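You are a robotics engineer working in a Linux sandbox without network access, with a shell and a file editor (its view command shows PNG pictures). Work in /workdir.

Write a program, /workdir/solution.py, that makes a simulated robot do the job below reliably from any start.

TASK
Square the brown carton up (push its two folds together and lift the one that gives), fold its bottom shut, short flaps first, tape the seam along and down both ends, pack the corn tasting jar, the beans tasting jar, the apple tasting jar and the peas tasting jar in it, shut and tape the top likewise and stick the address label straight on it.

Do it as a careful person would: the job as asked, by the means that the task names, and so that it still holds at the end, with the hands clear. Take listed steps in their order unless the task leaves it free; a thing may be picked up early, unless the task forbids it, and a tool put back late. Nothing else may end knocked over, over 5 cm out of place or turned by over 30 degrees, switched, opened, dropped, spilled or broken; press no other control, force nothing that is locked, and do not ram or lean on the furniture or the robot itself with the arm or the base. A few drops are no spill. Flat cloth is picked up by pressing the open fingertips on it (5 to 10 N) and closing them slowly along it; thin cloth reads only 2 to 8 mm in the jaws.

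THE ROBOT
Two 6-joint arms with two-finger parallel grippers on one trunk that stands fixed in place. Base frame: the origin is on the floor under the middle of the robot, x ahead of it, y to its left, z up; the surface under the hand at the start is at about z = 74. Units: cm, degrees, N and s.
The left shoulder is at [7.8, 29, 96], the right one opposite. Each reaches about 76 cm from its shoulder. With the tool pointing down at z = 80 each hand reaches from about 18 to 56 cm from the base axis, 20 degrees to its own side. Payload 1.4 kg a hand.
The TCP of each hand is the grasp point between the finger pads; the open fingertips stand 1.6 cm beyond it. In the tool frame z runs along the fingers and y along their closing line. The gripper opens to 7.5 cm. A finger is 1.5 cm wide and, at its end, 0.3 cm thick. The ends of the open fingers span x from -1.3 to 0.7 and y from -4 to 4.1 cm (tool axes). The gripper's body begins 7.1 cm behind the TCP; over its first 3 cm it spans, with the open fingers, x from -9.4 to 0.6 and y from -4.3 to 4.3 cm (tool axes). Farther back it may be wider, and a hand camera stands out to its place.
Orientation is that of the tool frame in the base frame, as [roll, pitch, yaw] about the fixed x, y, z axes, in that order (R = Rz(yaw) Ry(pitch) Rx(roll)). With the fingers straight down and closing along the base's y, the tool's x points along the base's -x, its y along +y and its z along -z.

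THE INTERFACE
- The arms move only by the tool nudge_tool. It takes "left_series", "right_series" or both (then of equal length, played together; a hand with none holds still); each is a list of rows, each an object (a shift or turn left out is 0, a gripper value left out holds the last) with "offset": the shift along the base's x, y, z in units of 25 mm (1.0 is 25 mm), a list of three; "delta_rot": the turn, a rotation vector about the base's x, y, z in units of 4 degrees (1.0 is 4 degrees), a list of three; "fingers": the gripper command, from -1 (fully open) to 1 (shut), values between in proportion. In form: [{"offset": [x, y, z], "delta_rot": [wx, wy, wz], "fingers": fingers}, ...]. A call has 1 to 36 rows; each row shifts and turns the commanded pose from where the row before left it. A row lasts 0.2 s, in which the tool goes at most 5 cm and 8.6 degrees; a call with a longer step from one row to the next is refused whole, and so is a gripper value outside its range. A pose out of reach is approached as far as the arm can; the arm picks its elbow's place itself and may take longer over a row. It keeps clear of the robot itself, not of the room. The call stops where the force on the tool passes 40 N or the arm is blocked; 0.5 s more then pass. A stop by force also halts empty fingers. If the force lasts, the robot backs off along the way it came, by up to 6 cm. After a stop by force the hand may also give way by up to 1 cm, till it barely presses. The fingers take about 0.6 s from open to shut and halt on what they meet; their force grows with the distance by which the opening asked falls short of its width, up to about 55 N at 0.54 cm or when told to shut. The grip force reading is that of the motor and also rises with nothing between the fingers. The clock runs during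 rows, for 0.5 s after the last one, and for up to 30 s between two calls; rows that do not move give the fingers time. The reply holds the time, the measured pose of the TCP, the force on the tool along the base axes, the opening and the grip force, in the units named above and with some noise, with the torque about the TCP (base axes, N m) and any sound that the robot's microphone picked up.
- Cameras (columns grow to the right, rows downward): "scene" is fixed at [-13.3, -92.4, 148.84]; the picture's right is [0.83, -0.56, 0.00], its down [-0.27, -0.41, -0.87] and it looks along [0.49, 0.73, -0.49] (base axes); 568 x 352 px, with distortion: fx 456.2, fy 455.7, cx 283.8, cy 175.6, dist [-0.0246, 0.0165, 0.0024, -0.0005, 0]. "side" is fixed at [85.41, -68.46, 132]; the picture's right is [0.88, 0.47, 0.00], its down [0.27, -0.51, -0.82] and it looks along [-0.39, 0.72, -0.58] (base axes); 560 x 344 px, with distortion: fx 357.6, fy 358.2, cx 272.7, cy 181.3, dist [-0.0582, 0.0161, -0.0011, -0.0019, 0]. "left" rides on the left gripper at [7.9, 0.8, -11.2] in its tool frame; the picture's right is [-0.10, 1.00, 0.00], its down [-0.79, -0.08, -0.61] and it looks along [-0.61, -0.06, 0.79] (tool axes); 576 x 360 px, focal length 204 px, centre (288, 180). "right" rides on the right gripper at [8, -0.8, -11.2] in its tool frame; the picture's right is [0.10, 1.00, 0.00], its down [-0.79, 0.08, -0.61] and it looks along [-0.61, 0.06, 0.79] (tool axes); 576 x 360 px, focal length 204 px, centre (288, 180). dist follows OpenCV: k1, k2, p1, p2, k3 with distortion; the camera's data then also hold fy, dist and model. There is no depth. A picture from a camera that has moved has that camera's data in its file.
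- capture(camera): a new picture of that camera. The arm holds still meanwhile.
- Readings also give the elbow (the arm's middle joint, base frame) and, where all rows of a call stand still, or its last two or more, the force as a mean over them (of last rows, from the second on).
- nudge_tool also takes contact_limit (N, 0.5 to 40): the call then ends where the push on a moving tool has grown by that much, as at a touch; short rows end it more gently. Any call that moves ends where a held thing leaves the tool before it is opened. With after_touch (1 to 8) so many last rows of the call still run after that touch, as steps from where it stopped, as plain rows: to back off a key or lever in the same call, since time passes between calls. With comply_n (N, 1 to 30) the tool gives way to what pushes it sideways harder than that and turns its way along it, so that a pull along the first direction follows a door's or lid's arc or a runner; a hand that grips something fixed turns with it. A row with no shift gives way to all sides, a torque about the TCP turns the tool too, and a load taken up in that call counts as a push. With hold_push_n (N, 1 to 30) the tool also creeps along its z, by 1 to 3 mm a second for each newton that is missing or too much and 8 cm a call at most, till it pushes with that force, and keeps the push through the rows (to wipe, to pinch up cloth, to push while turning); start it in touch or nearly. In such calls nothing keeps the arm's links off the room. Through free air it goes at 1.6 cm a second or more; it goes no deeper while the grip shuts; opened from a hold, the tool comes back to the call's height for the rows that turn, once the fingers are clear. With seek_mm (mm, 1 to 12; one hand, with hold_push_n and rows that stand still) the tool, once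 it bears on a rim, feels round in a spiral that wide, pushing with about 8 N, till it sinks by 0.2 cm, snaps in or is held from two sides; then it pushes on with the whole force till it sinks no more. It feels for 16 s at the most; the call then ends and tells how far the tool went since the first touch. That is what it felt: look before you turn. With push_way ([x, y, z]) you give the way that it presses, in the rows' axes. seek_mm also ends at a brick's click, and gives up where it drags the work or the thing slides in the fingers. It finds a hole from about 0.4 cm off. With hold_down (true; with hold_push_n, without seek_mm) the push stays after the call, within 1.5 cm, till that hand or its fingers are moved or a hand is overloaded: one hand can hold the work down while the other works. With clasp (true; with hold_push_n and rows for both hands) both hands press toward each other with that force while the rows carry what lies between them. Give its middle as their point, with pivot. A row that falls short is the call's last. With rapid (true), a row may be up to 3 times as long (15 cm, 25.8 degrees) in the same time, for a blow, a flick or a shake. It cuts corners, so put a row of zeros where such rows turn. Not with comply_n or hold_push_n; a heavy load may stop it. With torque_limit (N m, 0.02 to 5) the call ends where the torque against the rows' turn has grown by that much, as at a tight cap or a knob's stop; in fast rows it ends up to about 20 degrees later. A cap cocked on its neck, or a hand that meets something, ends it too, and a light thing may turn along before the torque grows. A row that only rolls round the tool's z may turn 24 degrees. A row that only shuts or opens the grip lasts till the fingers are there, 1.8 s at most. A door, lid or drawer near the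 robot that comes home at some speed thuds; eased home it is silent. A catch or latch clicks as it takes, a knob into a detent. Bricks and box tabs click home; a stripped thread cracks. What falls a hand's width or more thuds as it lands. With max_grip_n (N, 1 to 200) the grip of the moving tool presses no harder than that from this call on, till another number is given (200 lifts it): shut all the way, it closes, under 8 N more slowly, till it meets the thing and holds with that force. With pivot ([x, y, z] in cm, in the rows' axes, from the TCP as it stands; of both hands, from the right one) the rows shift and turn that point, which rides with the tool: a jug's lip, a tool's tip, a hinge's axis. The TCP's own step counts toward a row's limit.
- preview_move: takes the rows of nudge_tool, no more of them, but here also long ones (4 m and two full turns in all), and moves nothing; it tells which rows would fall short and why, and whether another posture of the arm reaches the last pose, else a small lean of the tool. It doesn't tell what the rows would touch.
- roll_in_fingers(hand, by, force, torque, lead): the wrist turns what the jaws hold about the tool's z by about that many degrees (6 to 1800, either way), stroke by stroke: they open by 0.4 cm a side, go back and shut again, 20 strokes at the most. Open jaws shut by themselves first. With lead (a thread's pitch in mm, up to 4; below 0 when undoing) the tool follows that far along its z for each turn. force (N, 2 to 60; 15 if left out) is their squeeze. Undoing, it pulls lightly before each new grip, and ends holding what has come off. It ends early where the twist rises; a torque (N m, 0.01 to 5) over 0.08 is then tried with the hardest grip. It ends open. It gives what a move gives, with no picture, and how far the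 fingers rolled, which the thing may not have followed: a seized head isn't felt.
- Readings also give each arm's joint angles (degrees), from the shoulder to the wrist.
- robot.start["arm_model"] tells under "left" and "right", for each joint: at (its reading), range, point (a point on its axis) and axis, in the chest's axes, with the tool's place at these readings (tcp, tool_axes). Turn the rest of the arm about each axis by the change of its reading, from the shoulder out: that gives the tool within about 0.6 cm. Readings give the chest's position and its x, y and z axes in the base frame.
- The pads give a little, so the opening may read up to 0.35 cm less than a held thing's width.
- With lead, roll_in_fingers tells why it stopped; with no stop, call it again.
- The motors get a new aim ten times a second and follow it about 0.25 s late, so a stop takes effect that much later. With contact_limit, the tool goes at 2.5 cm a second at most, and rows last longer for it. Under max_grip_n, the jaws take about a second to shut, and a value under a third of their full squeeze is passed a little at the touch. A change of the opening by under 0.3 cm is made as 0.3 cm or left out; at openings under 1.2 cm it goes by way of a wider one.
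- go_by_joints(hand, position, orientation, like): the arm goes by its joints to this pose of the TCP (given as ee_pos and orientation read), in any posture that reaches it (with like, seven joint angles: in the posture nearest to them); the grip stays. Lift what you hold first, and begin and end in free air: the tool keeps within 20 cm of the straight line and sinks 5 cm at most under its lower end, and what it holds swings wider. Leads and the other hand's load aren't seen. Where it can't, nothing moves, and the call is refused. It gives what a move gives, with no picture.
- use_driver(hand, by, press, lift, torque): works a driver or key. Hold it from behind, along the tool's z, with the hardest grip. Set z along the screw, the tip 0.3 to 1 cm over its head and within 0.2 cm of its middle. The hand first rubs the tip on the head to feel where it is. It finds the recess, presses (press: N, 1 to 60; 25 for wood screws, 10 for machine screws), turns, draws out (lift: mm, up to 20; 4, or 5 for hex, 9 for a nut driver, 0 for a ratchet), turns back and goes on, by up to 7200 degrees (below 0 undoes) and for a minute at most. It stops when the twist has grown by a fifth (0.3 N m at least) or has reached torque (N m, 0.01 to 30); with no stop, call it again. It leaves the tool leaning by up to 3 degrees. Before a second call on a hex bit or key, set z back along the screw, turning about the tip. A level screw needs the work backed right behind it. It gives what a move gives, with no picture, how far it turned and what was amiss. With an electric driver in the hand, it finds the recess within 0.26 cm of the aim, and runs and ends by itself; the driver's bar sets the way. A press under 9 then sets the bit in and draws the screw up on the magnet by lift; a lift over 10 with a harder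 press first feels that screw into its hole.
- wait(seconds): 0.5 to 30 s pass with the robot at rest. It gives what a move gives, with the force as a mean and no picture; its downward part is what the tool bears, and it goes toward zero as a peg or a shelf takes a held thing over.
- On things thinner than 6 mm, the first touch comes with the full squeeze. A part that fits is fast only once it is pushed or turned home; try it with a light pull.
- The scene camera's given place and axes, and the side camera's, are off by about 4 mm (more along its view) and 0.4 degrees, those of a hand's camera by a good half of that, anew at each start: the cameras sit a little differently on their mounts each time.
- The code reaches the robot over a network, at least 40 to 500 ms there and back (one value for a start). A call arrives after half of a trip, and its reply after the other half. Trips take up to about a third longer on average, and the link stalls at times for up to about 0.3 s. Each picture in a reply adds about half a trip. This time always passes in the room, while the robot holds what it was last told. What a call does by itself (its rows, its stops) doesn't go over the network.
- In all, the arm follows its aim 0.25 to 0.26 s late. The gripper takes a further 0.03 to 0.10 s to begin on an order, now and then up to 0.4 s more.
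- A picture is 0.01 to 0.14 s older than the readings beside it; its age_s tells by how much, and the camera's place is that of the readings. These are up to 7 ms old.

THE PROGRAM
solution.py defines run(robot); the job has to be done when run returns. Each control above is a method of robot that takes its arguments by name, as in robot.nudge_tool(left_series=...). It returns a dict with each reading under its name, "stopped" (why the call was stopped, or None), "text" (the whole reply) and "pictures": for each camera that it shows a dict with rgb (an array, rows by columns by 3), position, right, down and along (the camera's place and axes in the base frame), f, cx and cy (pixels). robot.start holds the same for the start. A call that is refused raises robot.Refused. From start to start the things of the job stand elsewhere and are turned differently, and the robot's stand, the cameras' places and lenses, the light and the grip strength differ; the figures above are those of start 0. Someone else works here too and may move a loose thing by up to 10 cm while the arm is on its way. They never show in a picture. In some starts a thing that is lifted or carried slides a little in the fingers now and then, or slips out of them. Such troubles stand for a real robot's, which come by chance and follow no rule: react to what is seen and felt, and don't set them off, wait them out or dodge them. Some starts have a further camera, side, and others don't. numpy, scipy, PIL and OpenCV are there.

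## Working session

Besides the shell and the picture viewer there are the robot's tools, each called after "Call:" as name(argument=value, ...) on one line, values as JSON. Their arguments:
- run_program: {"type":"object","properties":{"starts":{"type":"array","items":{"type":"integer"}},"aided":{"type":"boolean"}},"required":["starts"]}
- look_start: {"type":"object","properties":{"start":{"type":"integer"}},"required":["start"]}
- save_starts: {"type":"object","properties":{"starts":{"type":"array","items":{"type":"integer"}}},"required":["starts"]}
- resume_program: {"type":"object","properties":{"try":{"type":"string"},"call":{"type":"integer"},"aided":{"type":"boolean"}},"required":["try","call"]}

Start 0 reads:
clock: 0.0
left_ee_pos: [29.99, 14.67, 99.09]
left_orientation: [-179.8, 0.0, 179.9]
left_force: [-0.4, 0.0, -0.1]
left_wrist_torque: [0.01, -0.02, -0.01]
left_grip_width: 7.51
left_grip_force: 0.2
left_joint angles: [28.3, 11.0, 0.0, 90.1, 78.9, 89.8, 28.1]
left_elbow: [12.19, 26.7, 121.92]
right_ee_pos: [32.09, -9.2, 96.03]
right_orientation: [179.7, 0.0, -179.9]
right_force: [-0.1, -0.6, -0.9]
right_wrist_torque: [0.03, 0.02, 0.01]
right_grip_width: 7.51
right_grip_force: 0.0
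right_joint angles: [34.2, 21.4, 0.0, 83.5, 74.9, 89.8, 34.1]
right_elbow: [15.59, -23.51, 120.6]
chest position: [0.01, -0.0, 95.98]
chest axes: [[1.0, 0.0, 0.0], [0.0, 1.0, 0.0], [0.0, 0.0, 1.0]]
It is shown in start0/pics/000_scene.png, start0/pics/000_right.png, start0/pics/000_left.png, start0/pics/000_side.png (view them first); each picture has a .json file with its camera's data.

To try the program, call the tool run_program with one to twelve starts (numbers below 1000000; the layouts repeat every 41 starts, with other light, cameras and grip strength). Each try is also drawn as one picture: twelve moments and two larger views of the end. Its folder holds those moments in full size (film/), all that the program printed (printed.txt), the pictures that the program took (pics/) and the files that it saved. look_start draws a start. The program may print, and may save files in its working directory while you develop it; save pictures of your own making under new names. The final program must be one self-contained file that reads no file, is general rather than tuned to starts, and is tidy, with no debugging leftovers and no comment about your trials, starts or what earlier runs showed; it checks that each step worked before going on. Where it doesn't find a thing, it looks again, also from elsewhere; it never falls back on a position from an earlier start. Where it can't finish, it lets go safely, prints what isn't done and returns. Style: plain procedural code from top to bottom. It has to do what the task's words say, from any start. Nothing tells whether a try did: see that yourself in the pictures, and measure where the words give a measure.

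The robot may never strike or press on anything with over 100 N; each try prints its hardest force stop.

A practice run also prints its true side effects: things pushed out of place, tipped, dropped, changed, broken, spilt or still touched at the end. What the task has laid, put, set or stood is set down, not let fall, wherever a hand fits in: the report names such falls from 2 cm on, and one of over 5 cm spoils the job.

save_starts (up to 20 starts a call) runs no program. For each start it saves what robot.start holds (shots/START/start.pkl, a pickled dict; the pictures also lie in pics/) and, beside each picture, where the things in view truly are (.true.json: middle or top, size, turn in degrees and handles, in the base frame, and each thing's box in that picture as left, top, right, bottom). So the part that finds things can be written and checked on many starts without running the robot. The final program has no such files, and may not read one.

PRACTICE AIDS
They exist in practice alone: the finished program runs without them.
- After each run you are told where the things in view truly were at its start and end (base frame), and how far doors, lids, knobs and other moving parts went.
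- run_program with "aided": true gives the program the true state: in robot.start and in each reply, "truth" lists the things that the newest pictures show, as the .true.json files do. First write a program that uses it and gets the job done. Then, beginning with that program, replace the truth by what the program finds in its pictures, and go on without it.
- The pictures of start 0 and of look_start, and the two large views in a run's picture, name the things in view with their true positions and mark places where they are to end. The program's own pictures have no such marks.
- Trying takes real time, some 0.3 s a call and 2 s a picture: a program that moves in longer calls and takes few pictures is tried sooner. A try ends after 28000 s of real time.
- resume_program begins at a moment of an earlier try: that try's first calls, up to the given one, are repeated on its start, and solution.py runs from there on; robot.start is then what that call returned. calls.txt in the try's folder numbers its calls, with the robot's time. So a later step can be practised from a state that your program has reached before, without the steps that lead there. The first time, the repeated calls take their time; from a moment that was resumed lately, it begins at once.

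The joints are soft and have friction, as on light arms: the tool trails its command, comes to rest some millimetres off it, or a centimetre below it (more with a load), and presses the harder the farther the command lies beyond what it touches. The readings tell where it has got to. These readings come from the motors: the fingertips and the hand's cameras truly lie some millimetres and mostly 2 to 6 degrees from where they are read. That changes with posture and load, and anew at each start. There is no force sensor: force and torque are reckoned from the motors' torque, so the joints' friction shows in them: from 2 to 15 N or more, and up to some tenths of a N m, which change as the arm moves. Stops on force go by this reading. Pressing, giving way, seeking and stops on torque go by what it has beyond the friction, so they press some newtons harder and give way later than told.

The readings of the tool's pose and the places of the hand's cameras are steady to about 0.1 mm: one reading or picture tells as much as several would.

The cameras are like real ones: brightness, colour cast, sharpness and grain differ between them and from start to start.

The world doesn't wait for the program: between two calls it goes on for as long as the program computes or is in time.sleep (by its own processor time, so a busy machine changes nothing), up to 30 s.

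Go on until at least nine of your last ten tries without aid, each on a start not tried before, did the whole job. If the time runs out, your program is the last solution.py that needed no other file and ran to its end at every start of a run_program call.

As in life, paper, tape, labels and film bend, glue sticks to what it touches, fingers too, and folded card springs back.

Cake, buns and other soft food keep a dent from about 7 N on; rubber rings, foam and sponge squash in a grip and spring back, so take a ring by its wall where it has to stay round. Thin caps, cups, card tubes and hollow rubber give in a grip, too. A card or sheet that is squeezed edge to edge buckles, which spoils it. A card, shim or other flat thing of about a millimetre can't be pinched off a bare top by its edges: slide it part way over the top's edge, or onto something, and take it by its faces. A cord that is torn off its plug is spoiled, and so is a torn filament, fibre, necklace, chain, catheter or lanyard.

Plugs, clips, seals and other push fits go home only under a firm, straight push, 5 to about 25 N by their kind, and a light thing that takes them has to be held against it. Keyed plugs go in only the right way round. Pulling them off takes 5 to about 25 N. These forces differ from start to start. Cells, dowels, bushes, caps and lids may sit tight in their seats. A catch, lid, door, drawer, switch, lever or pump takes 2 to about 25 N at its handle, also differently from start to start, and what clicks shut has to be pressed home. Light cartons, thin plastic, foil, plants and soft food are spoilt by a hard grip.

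```bash
cd /workdir; ls -laR . | head -50; for f in start0/pics/*.json; do echo $f; cat $f; echo; done; nproc; free -g; python3 -V
```

```text
.:
total 16
drwxr-xr-x  4 agent agent 4096 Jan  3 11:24 .
drwxr-xr-x 22 root  root  4096 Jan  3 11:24 ..
drwxr-xr-x  2 agent agent 4096 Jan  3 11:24 pics
drwxr-xr-x  3 agent agent 4096 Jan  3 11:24 start0

./pics:
total 8
drwxr-xr-x 2 agent agent 4096 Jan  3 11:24 .
drwxr-xr-x 4 agent agent 4096 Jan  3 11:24 ..

./start0:
total 12
drwxr-xr-x 3 agent agent 4096 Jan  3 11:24 .
drwxr-xr-x 4 agent agent 4096 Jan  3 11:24 ..
drwxr-xr-x 2 agent agent 4096 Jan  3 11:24 pics

./start0/pics:
total 1156
drwxr-xr-x 2 agent agent   4096 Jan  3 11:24 .
drwxr-xr-x 3 agent agent   4096 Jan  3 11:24 ..
-rw-r--r-- 1 agent agent    194 Jan  1  1970 000_left.json
-rw-r--r-- 1 agent agent 310716 Jan  1  1970 000_left.png
-rw-r--r-- 1 agent agent    195 Jan  1  1970 000_right.json
-rw-r--r-- 1 agent agent 262617 Jan  1  1970 000_right.png
-rw-r--r-- 1 agent agent    273 Jan  1  1970 000_scene.json
-rw-r--r-- 1 agent agent 272361 Jan  1  1970 000_scene.png
-rw-r--r-- 1 agent agent    273 Jan  1  1970 000_side.json
-rw-r--r-- 1 agent agent 306933 Jan  1  1970 000_side.png
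start0/pics/000_left.json
{"position": [22.06, 15.55, 110.34], "right": [0.1011, 0.9949, -0.004], "down": [0.787, -0.0776, 0.612], "along": [0.6085, -0.065, -0.7909], "f": 204.5, "cx": 288.0, "cy": 180.0, "age_s": 0.028}
start0/pics/000_right.json
{"position": [24.17, -9.81, 107.25], "right": [-0.098, 0.9952, 0.0042], "down": [0.7867, 0.0749, 0.6129], "along": [0.6096, 0.0633, -0.7902], "f": 204.5, "cx": 288.0, "cy": 180.0, "age_s": 0.045}
start0/pics/000_scene.json
{"position": [-13.3, -92.4, 148.84], "right": [0.8312, -0.556, 0.0], "down": [-0.2712, -0.4054, -0.873], "along": [0.4854, 0.7256, -0.4877], "f": 456.2, "cx": 283.8, "cy": 175.6, "fy": 455.7, "dist": [-0.0246, 0.0165, 0.0024, -0.0005, 0], "model": "radial", "age_s": 0.046}
start0/pics/000_side.json
{"position": [85.41, -68.46, 132.0], "right": [0.8804, 0.4742, 0.0], "down": [0.2736, -0.508, -0.8167], "along": [-0.3873, 0.7191, -0.577], "f": 357.6, "cx": 272.7, "cy": 181.3, "fy": 358.2, "dist": [-0.0582, 0.0161, -0.0011, -0.0019, 0], "model": "radial", "age_s": 0.025}
2
               total        used        free      shared  buff/cache   available
Mem:               3           0           3           0           0           3
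Swap:              0           0           0
Python 3.13.15
```

View /workdir/start0/pics/000_scene.png

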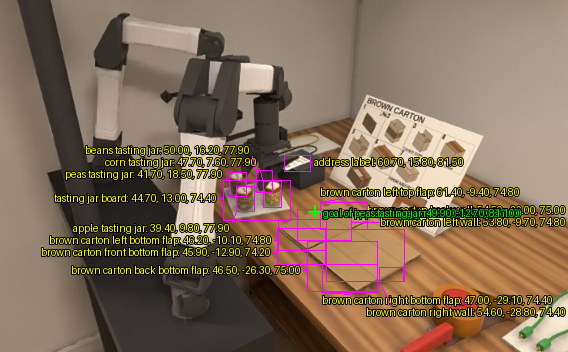

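View /workdir/start0/pics/000_side.png

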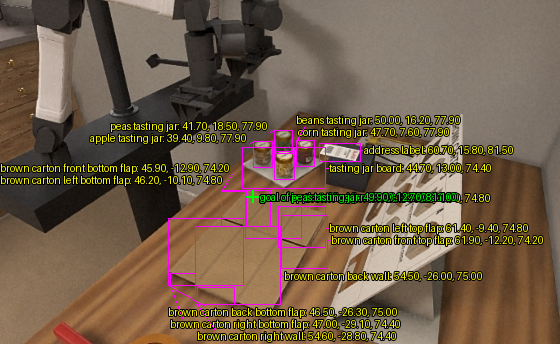

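View /workdir/start0/pics/000_left.png

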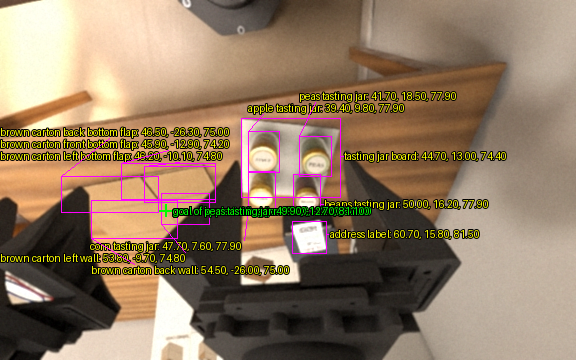

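View /workdir/start0/pics/000_right.png

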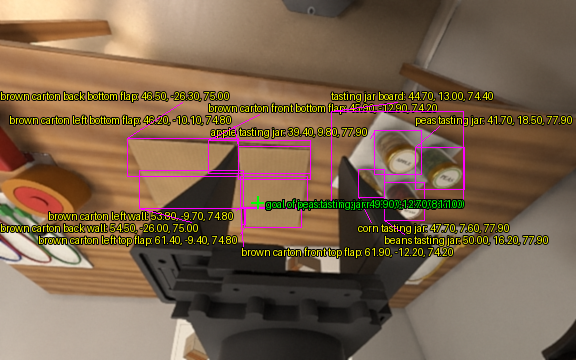

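Call:
save_starts(starts=[0,1,2,3,4,5,6,7,8,9,10,11,12,13,14,15,16,17,18,19])

```text
shots/0: start.pkl, pics/000_scene.true.json, pics/000_right.true.json, pics/000_left.true.json, pics/000_side.true.json
shots/1: start.pkl, pics/000_scene.true.json, pics/000_right.true.json, pics/000_left.true.json, pics/000_side.true.json
shots/2: start.pkl, pics/000_scene.true.json, pics/000_right.true.json, pics/000_left.true.json, pics/000_side.true.json
shots/3: start.pkl, pics/000_scene.true.json, pics/000_right.true.json, pics/000_left.true.json, pics/000_side.true.json
shots/4: start.pkl, pics/000_scene.true.json, pics/000_right.true.json, pics/000_left.true.json, pics/000_side.true.json
shots/5: start.pkl, pics/000_scene.true.json, pics/000_right.true.json, pics/000_left.true.json, pics/000_side.true.json
shots/6: start.pkl, pics/000_scene.true.json, pics/000_right.true.json, pics/000_left.true.json, pics/000_side.true.json
shots/7: start.pkl, pics/000_scene.true.json, pics/000_right.true.json, pics/000_left.true.json, pics/000_side.true.json
shots/8: start.pkl, pics/000_scene.true.json, pics/000_right.true.json, pics/000_left.true.json, pics/000_side.true.json
shots/9: start.pkl, pics/000_scene.true.json, pics/000_right.true.json, pics/000_left.true.json, pics/000_side.true.json
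shots/10: start.pkl, pics/000_scene.true.json, pics/000_right.true.json, pics/000_left.true.json, pics/000_side.true.json
shots/11: start.pkl, pics/000_scene.true.json, pics/000_right.true.json, pics/000_left.true.json, pics/000_side.true.json
shots/12: start.pkl, pics/000_scene.true.json, pics/000_right.true.json, pics/000_left.true.json, pics/000_side.true.json
shots/13: start.pkl, pics/000_scene.true.json, pics/000_right.true.json, pics/000_left.true.json, pics/000_side.true.json
shots/14: start.pkl, pics/000_scene.true.json, pics/000_right.true.json, pics/000_left.true.json, pics/000_side.true.json
shots/15: start.pkl, pics/000_scene.true.json, pics/000_right.true.json, pics/000_left.true.json, pics/000_side.true.json
shots/16: start.pkl, pics/000_scene.true.json, pics/000_right.true.json, pics/000_left.true.json, pics/000_side.true.json
shots/17: start.pkl, pics/000_scene.true.json, pics/000_right.true.json, pics/000_left.true.json, pics/000_side.true.json
shots/18: start.pkl, pics/000_scene.true.json, pics/000_right.true.json, pics/000_left.true.json, pics/000_side.true.json
shots/19: start.pkl, pics/000_scene.true.json, pics/000_right.true.json, pics/000_left.true.json, pics/000_side.true.json
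```

```bash
cd /workdir; ls -la shots/0 shots/0/pics; cat shots/0/pics/000_scene.true.json; echo; python3 -c "
import pickle
d=pickle.load(open('shots/0/start.pkl','rb'))
for k,v in d.items():
    if k=='pictures':
        for c,p in v.items(): print(c,{a:(b if a!='rgb' else b.shape) for a,b in p.items()})
    else: print(k,':',v)
"; pip list 2>/dev/null
```

```text
shots/0:
total 2384
drwxr-xr-x  3 agent agent    4096 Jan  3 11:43 .
drwxr-xr-x 22 agent agent    4096 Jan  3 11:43 ..
drwxr-xr-x  2 agent agent    4096 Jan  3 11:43 pics
-rw-r--r--  1 agent agent 2427112 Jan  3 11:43 start.pkl

shots/0/pics:
total 1136
drwxr-xr-x 2 agent agent   4096 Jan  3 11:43 .
drwxr-xr-x 3 agent agent   4096 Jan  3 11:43 ..
-rw-r--r-- 1 agent agent    194 Jan  1  1970 000_left.json
-rw-r--r-- 1 agent agent 306066 Jan  1  1970 000_left.png
-rw-r--r-- 1 agent agent   3134 Jan  1  1970 000_left.true.json
-rw-r--r-- 1 agent agent    195 Jan  1  1970 000_right.json
-rw-r--r-- 1 agent agent 250125 Jan  1  1970 000_right.png
-rw-r--r-- 1 agent agent   3165 Jan  1  1970 000_right.true.json
-rw-r--r-- 1 agent agent    273 Jan  1  1970 000_scene.json
-rw-r--r-- 1 agent agent 259996 Jan  1  1970 000_scene.png
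-rw-r--r-- 1 agent agent   3223 Jan  1  1970 000_scene.true.json
-rw-r--r-- 1 agent agent    273 Jan  1  1970 000_side.json
-rw-r--r-- 1 agent agent 295960 Jan  1  1970 000_side.png
-rw-r--r-- 1 agent agent   3252 Jan  1  1970 000_side.true.json
{"time_s": 0.0, "things": [{"name": "corn tasting jar", "centre": [47.7, 7.6, 77.9], "size": [5.2, 5.2, 6.2], "yaw": 75.0, "tilt": 0, "foot_top_z": [74.8, 81.0], "box": [263, 181, 281, 207]}, {"name": "brown carton inside", "top": [49.9, -12.7, 81.1], "size": [17.8, 12.3], "yaw": -87.0}, {"name": "beans tasting jar", "centre": [50.0, 16.2, 77.9], "size": [5.2, 5.2, 6.2], "yaw": 75.0, "tilt": 0, "foot_top_z": [74.8, 81.0], "box": [256, 170, 272, 192]}, {"name": "apple tasting jar", "centre": [39.4, 9.8, 77.9], "size": [5.2, 5.2, 6.2], "yaw": 75.0, "tilt": 0, "foot_top_z": [74.8, 81.0], "box": [236, 186, 254, 211]}, {"name": "peas tasting jar", "centre": [41.7, 18.5, 77.9], "size": [5.2, 5.2, 6.2], "yaw": 75.0, "tilt": 0, "foot_top_z": [74.8, 81.0], "box": [229, 172, 246, 196]}, {"name": "address label", "centre": [60.7, 15.8, 81.5], "size": [6.0, 10.0, 0.0], "yaw": -85.0, "tilt": 0, "foot_top_z": [81.4, 81.6], "box": [284, 155, 310, 171]}, {"name": "brown carton left bottom flap", "centre": [46.2, -10.1, 74.8], "handles": [[43.7, -12.3, 74.9]], "moves": "turns", "axis": [0.04, -1.0, 0.03], "pivot": [49.6, -9.9, 74.8], "now": 0.0, "shut_open": [90.0, 0.0], "box": [278, 219, 326, 250]}, {"name": "brown carton front bottom flap", "centre": [45.9, -12.9, 74.2], "handles": [[43.2, -9.9, 74.2]], "moves": "turns", "axis": [-0.04, 1.0, 0.0], "pivot": [49.3, -12.7, 74.2], "now": 0.0, "shut_open": [90.0, 0.0], "box": [277, 228, 325, 264]}, {"name": "tasting jar board", "centre": [44.7, 13.0, 74.4], "size": [18.0, 17.0, 0.8], "yaw": 75.0, "tilt":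 0, "foot_top_z": [74.0, 74.8], "box": [223, 180, 290, 220]}, {"name": "brown carton left wall", "centre": [53.8, -9.7, 74.8], "moves": "turns", "axis": [-1.0, -0.04, 0.0], "pivot": [54.1, -16.5, 74.9], "now": 2.0, "shut_open": [90.0, 0.0], "box": [297, 209, 351, 240]}, {"name": "brown carton back bottom flap", "centre": [46.5, -26.3, 75.0], "handles": [[44.0, -29.5, 75.0]], "moves": "turns", "axis": [0.04, -1.0, 0.0], "pivot": [49.9, -26.2, 75.0], "now": 0.0, "shut_open": [90.0, 0.0], "box": [307, 241, 377, 291]}, {"name": "brown carton right bottom flap", "centre": [47.0, -29.1, 74.4], "handles": [[44.3, -27.0, 74.3]], "moves": "turns", "axis": [-0.04, 1.0, -0.03], "pivot": [50.4, -28.9, 74.4], "now": -0.0, "shut_open": [90.0, 0.0], "box": [322, 264, 377, 292]}, {"name": "brown carton back wall", "centre": [54.5, -26.0, 75.0], "moves": "turns", "axis": [-1.0, -0.04, 0.0], "pivot": [54.9, -35.5, 74.8], "now": 178.0, "shut_open": [90.0, 0.0], "box": [326, 229, 404, 281]}, {"name": "brown carton left top flap", "centre": [61.4, -9.4, 74.8], "handles": [[64.0, -9.3, 74.8]], "moves": "turns", "axis": [-0.04, 1.0, -0.03], "pivot": [58.0, -9.6, 74.8], "now": 0.0, "shut_open": [90.0, 0.0], "box": [320, 202, 367, 229]}, {"name": "brown carton right wall", "centre": [54.6, -28.8, 74.4], "moves": "turns", "axis": [-1.0, -0.04, 0.0], "pivot": [54.3, -22.0, 74.3], "now": 2.0, "shut_open": [90.0, 0.0], "box": [379, 267, 403, 281]}, {"name": "brown carton front top flap", "centre": [61.9, -12.2, 74.2], "handles": [[64.5, -12.0, 74.2]], "moves": "turns", "axis": [0.04, -1.0, 0.0], "pivot": [58.5, -12.3, 74.2], "now": 0.0, "shut_open": [90.0, 0.0]}]}
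stopped : None
text : clock: 0.0
left_ee_pos: [29.99, 14.67, 99.09]
left_orientation: [-179.8, 0.0, 179.9]
left_force: [-0.4, 0.0, -0.1]
left_wrist_torque: [0.01, -0.02, -0.01]
left_grip_width: 7.51
left_grip_force: 0.2
left_joint angles: [28.3, 11.0, 0.0, 90.1, 78.9, 89.8, 28.1]
left_elbow: [12.19, 26.7, 121.92]
right_ee_pos: [32.09, -9.2, 96.03]
right_orientation: [179.7, 0.0, -179.9]
right_force: [-0.1, -0.6, -0.9]
right_wrist_torque: [0.03, 0.02, 0.01]
right_grip_width: 7.51
right_grip_force: 0.0
right_joint angles: [34.2, 21.4, 0.0, 83.5, 74.9, 89.8, 34.1]
right_elbow: [15.59, -23.51, 120.6]
chest position: [0.01, -0.0, 95.98]
chest axes: [[1.0, 0.0, 0.0], [0.0, 1.0, 0.0], [0.0, 0.0, 1.0]]
clock : 0.0
left_ee_pos : [29.99, 14.67, 99.09]
left_orientation : [-179.8, 0.0, 179.9]
left_force : [-0.4, 0.0, -0.1]
left_wrist_torque : [0.01, -0.02, -0.01]
left_grip_width : 7.51
left_grip_force : 0.2
left_joint angles : [28.3, 11.0, 0.0, 90.1, 78.9, 89.8, 28.1]
left_elbow : [12.19, 26.7, 121.92]
right_ee_pos : [32.09, -9.2, 96.03]
right_orientation : [179.7, 0.0, -179.9]
right_force : [-0.1, -0.6, -0.9]
right_wrist_torque : [0.03, 0.02, 0.01]
right_grip_width : 7.51
right_grip_force : 0.0
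right_joint angles : [34.2, 21.4, 0.0, 83.5, 74.9, 89.8, 34.1]
right_elbow : [15.59, -23.51, 120.6]
chest position : [0.01, -0.0, 95.98]
chest axes : [[1.0, 0.0, 0.0], [0.0, 1.0, 0.0], [0.0, 0.0, 1.0]]
scene {'position': array([-13.3 , -92.4 , 148.84]), 'right': array([ 0.8312, -0.556 ,  0.    ]), 'down': array([-0.2712, -0.4054, -0.873 ]), 'along': array([ 0.4854,  0.7256, -0.4877]), 'f': 456.2, 'cx': 283.8, 'cy': 175.6, 'fy': 455.7, 'dist': array([-0.0246,  0.0165,  0.0024, -0.0005,  0.    ]), 'model': 'radial', 'age_s': 0.046, 'rgb': (352, 568, 3)}
right {'position': array([ 24.17,  -9.81, 107.25]), 'right': array([-0.098 ,  0.9952,  0.0042]), 'down': array([0.7867, 0.0749, 0.6129]), 'along': array([ 0.6096,  0.0633, -0.7902]), 'f': 204.5, 'cx': 288.0, 'cy': 180.0, 'age_s': 0.045, 'rgb': (360, 576, 3)}
left {'position': array([ 22.06,  15.55, 110.34]), 'right': array([ 0.1011,  0.9949, -0.004 ]), 'down': array([ 0.787 , -0.0776,  0.612 ]), 'along': array([ 0.6085, -0.065 , -0.7909]), 'f': 204.5, 'cx': 288.0, 'cy': 180.0, 'age_s': 0.028, 'rgb': (360, 576, 3)}
side {'position': array([ 85.41, -68.46, 132.  ]), 'right': array([0.8804, 0.4742, 0.    ]), 'down': array([ 0.2736, -0.508 , -0.8167]), 'along': array([-0.3873,  0.7191, -0.577 ]), 'f': 357.6, 'cx': 272.7, 'cy': 181.3, 'fy': 358.2, 'dist': array([-0.0582,  0.0161, -0.0011, -0.0019,  0.    ]), 'model': 'radial', 'age_s': 0.025, 'rgb': (344, 560, 3)}
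arm_model : {'left': {'at': [28.29, 11.0, 0.0, 90.05, 78.88, 89.79, 28.14], 'range': [[-148.0, 173.0], [-88.0, 118.0], [0.0, 0.0], [2.0, 175.0], [-88.0, 88.0], [2.0, 178.0], [-118.0, 118.0]], 'point': [[6.0, 30.0, -4.09], [7.76, 29.05, 0.0], [7.76, 29.05, 0.0], [12.2, 26.66, 25.92], [34.38, 14.72, 27.11], [37.87, 12.85, 19.71], [34.39, 14.71, 16.18]], 'axis': [[0.0, 0.0, -1.0], [0.4739, 0.8806, 0.0], [0.0, 0.0, 0.0], [0.4739, 0.8806, 0.0], [0.4739, 0.8806, 0.0], [0.8806, -0.4739, 0.0012], [0.0007, 0.0039, 1.0]], 'slides': [False, False, False, False, False, False, False], 'tcp': [29.98, 14.67, 3.08], 'tool_axes': [[-1.0, 0.0026, 0.0007], [0.0026, 1.0, -0.0039], [-0.0007, -0.0039, -1.0]]}, 'right': {'at': [34.22, 21.41, 0.0, 83.5, 74.94, 89.8, 34.15], 'range': [[-148.0, 173.0], [-88.0, 118.0], [0.0, 0.0], [2.0, 175.0], [-88.0, 88.0], [2.0, 178.0], [-118.0, 118.0]], 'point': [[6.0, -30.0, -4.09], [7.65, -28.87, 0.0], [7.65, -28.87, 0.0], [15.62, -23.45, 24.58], [36.47, -9.27, 24.07], [39.76, -7.04, 16.68], [36.49, -9.25, 13.14]], 'axis': [[0.0, 0.0, 1.0], [-0.5624, 0.8269, 0.0], [0.0, 0.0, 0.0], [-0.5624, 0.8269, 0.0], [-0.5624, 0.8269, 0.0], [-0.8269, -0.5624, -0.0026], [0.0002, 0.0044, -1.0]], 'slides': [False, False, False, False, False, False, False], 'tcp': [32.09, -9.19, 0.04], 'tool_axes': [[-1.0, -0.0013, -0.0002], [-0.0013, 1.0, 0.0044], [0.0002, 0.0044, -1.0]]}}
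```

Call:
save_starts(starts=[20,21,22,23,24,25,26,27,28,29,30,31,32,33,34,35,36,37,38,39])

```text
shots/20: start.pkl, pics/000_scene.true.json, pics/000_right.true.json, pics/000_left.true.json, pics/000_side.true.json
shots/21: start.pkl, pics/000_scene.true.json, pics/000_right.true.json, pics/000_left.true.json, pics/000_side.true.json
shots/22: start.pkl, pics/000_scene.true.json, pics/000_right.true.json, pics/000_left.true.json, pics/000_side.true.json
shots/23: start.pkl, pics/000_scene.true.json, pics/000_right.true.json, pics/000_left.true.json, pics/000_side.true.json
shots/24: start.pkl, pics/000_scene.true.json, pics/000_right.true.json, pics/000_left.true.json, pics/000_side.true.json
shots/25: start.pkl, pics/000_scene.true.json, pics/000_right.true.json, pics/000_left.true.json, pics/000_side.true.json
shots/26: start.pkl, pics/000_scene.true.json, pics/000_right.true.json, pics/000_left.true.json, pics/000_side.true.json
shots/27: start.pkl, pics/000_scene.true.json, pics/000_right.true.json, pics/000_left.true.json, pics/000_side.true.json
shots/28: start.pkl, pics/000_scene.true.json, pics/000_right.true.json, pics/000_left.true.json, pics/000_side.true.json
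shots/29: start.pkl, pics/000_scene.true.json, pics/000_right.true.json, pics/000_left.true.json, pics/000_side.true.json
shots/30: start.pkl, pics/000_scene.true.json, pics/000_right.true.json, pics/000_left.true.json, pics/000_side.true.json
shots/31: start.pkl, pics/000_scene.true.json, pics/000_right.true.json, pics/000_left.true.json, pics/000_side.true.json
shots/32: start.pkl, pics/000_scene.true.json, pics/000_right.true.json, pics/000_left.true.json, pics/000_side.true.json
shots/33: start.pkl, pics/000_scene.true.json, pics/000_right.true.json, pics/000_left.true.json, pics/000_side.true.json
shots/34: start.pkl, pics/000_scene.true.json, pics/000_right.true.json, pics/000_left.true.json, pics/000_side.true.json
shots/35: start.pkl, pics/000_scene.true.json, pics/000_right.true.json, pics/000_left.true.json, pics/000_side.true.json
shots/36: start.pkl, pics/000_scene.true.json, pics/000_right.true.json, pics/000_left.true.json, pics/000_side.true.json
shots/37: start.pkl, pics/000_scene.true.json, pics/000_right.true.json, pics/000_left.true.json, pics/000_side.true.json
shots/38: start.pkl, pics/000_scene.true.json, pics/000_right.true.json, pics/000_left.true.json, pics/000_side.true.json
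shots/39: start.pkl, pics/000_scene.true.json, pics/000_right.true.json, pics/000_left.true.json, pics/000_side.true.json
```

```bash
cd /workdir; mkdir -p tmp; cat > up.py <<'E'
import sys,cv2,numpy as np
# up.py out scale [x0 y0 x1 y1] in
a=sys.argv
out=a[1]; s=float(a[2])
im=cv2.imread(a[-1])
if len(a)==8:
    x0,y0,x1,y1=map(int,a[3:7]); im=im[y0:y1,x0:x1]
cv2.imwrite(out,cv2.resize(im,None,fx=s,fy=s,interpolation=cv2.INTER_CUBIC))
E
cat > mont.py <<'E'
import sys,cv2,numpy as np,os
# mont.py out cols scale files...
out=sys.argv[1]; cols=int(sys.argv[2]); s=float(sys.argv[3])
ims=[]
for f in sys.argv[4:]:
    im=cv2.imread(f)
    if im is None: continue
    im=cv2.resize(im,None,fx=s,fy=s,interpolation=cv2.INTER_AREA if s<1 else cv2.INTER_CUBIC)
    cv2.putText(im,'/'.join(f.split('/')[-3:])[-34:],(3,12),cv2.FONT_HERSHEY_SIMPLEX,0.42,(0,255,0),1)
    ims.append(im)
H=max(i.shape[0] for i in ims); W=max(i.shape[1] for i in ims)
rows=(len(ims)+cols-1)//cols
M=np.zeros((rows*H,cols*W,3),np.uint8)
for k,i in enumerate(ims):
    M[(k//cols)*H:(k//cols)*H+i.shape[0],(k%cols)*W:(k%cols)*W+i.shape[1]]=i
cv2.imwrite(out,M)
E
python3 mont.py tmp/a.png 2 1.6 shots/0/pics/000_{scene,side,left,right}.png; python3 -c "import cv2,scipy,numpy;print(cv2.__version__,scipy.__version__,numpy.__version__)"
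```

```text
4.12.0 1.16.1 2.3.5
```

View /workdir/tmp/a.png

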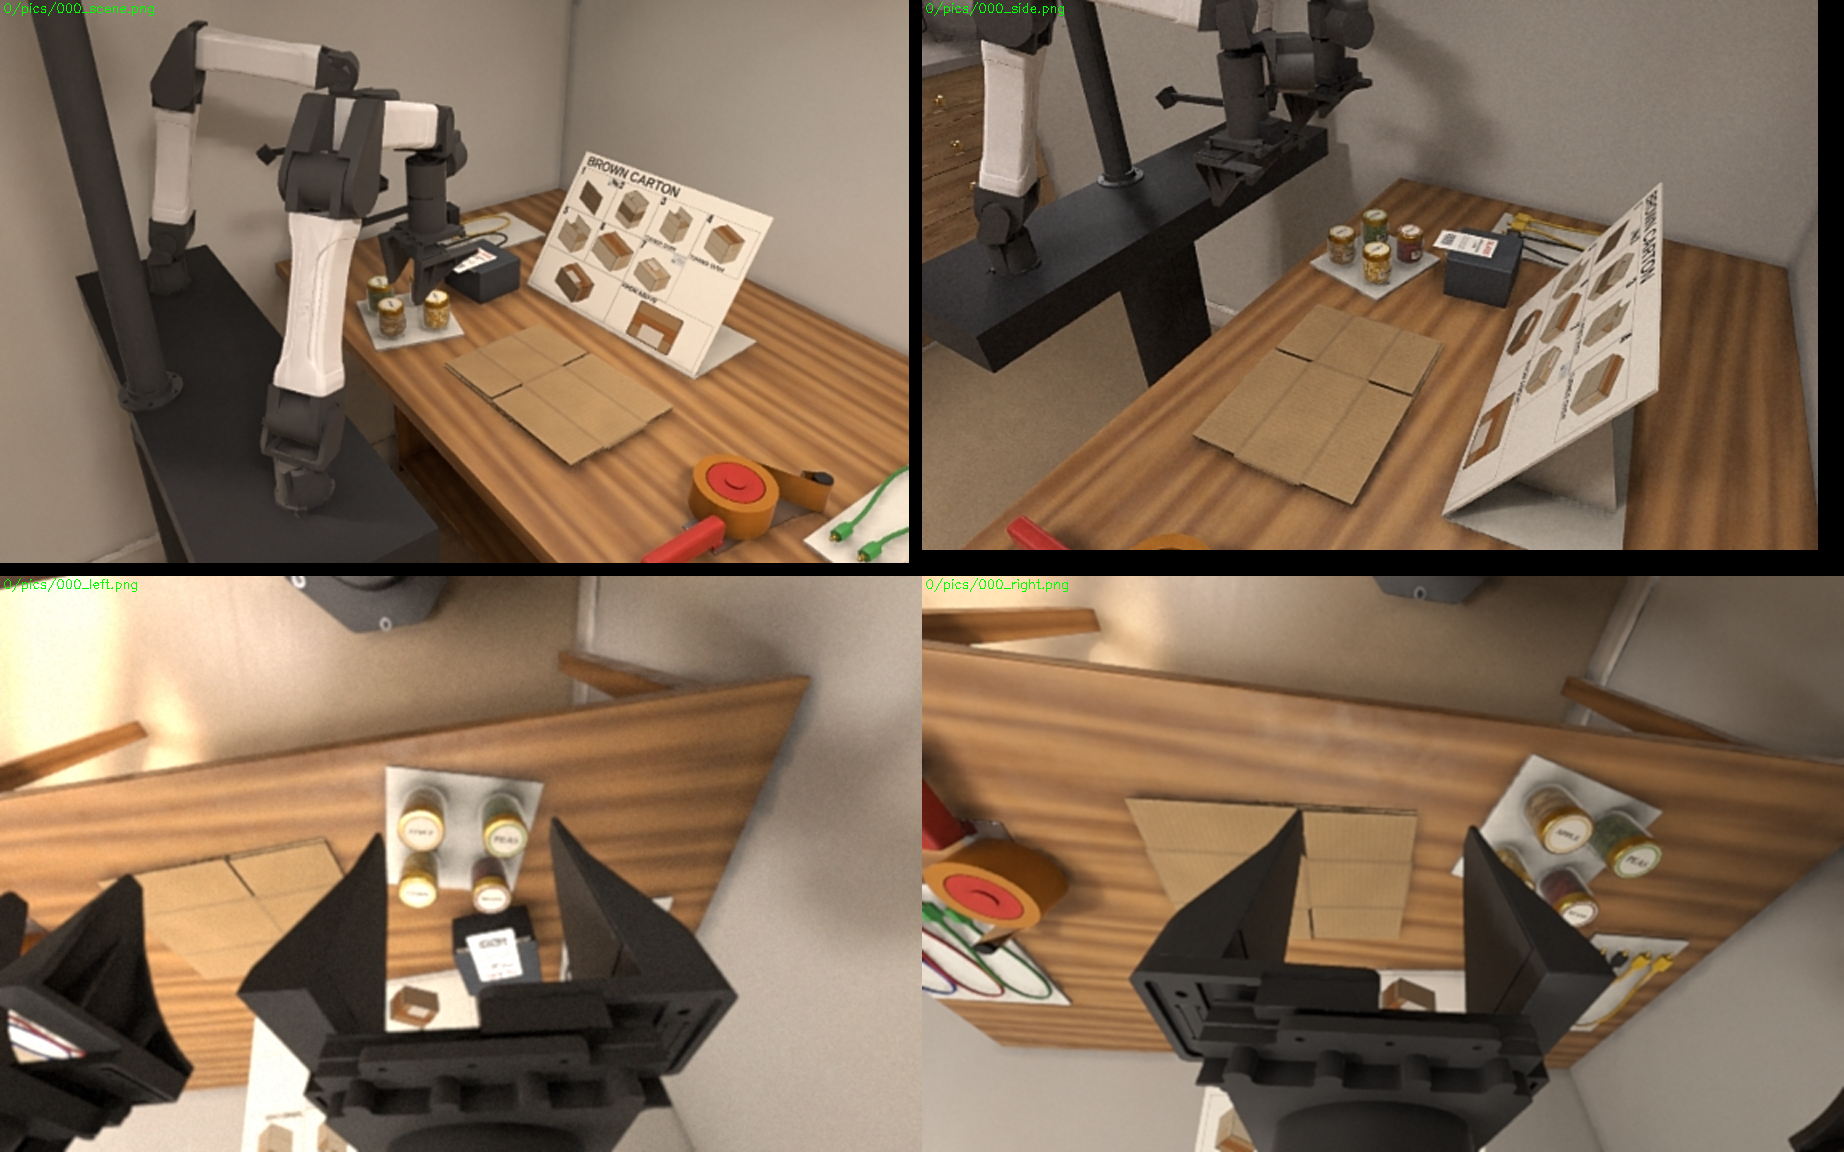

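```bash
cd /workdir; python3 mont.py tmp/a.png 4 0.85 $(for i in $(seq 0 19); do echo shots/$i/pics/000_scene.png; done);  python3 mont.py tmp/b.png 4 0.85 $(for i in $(seq 20 39); do echo shots/$i/pics/000_scene.png; done)
```

```text
(no output)
```

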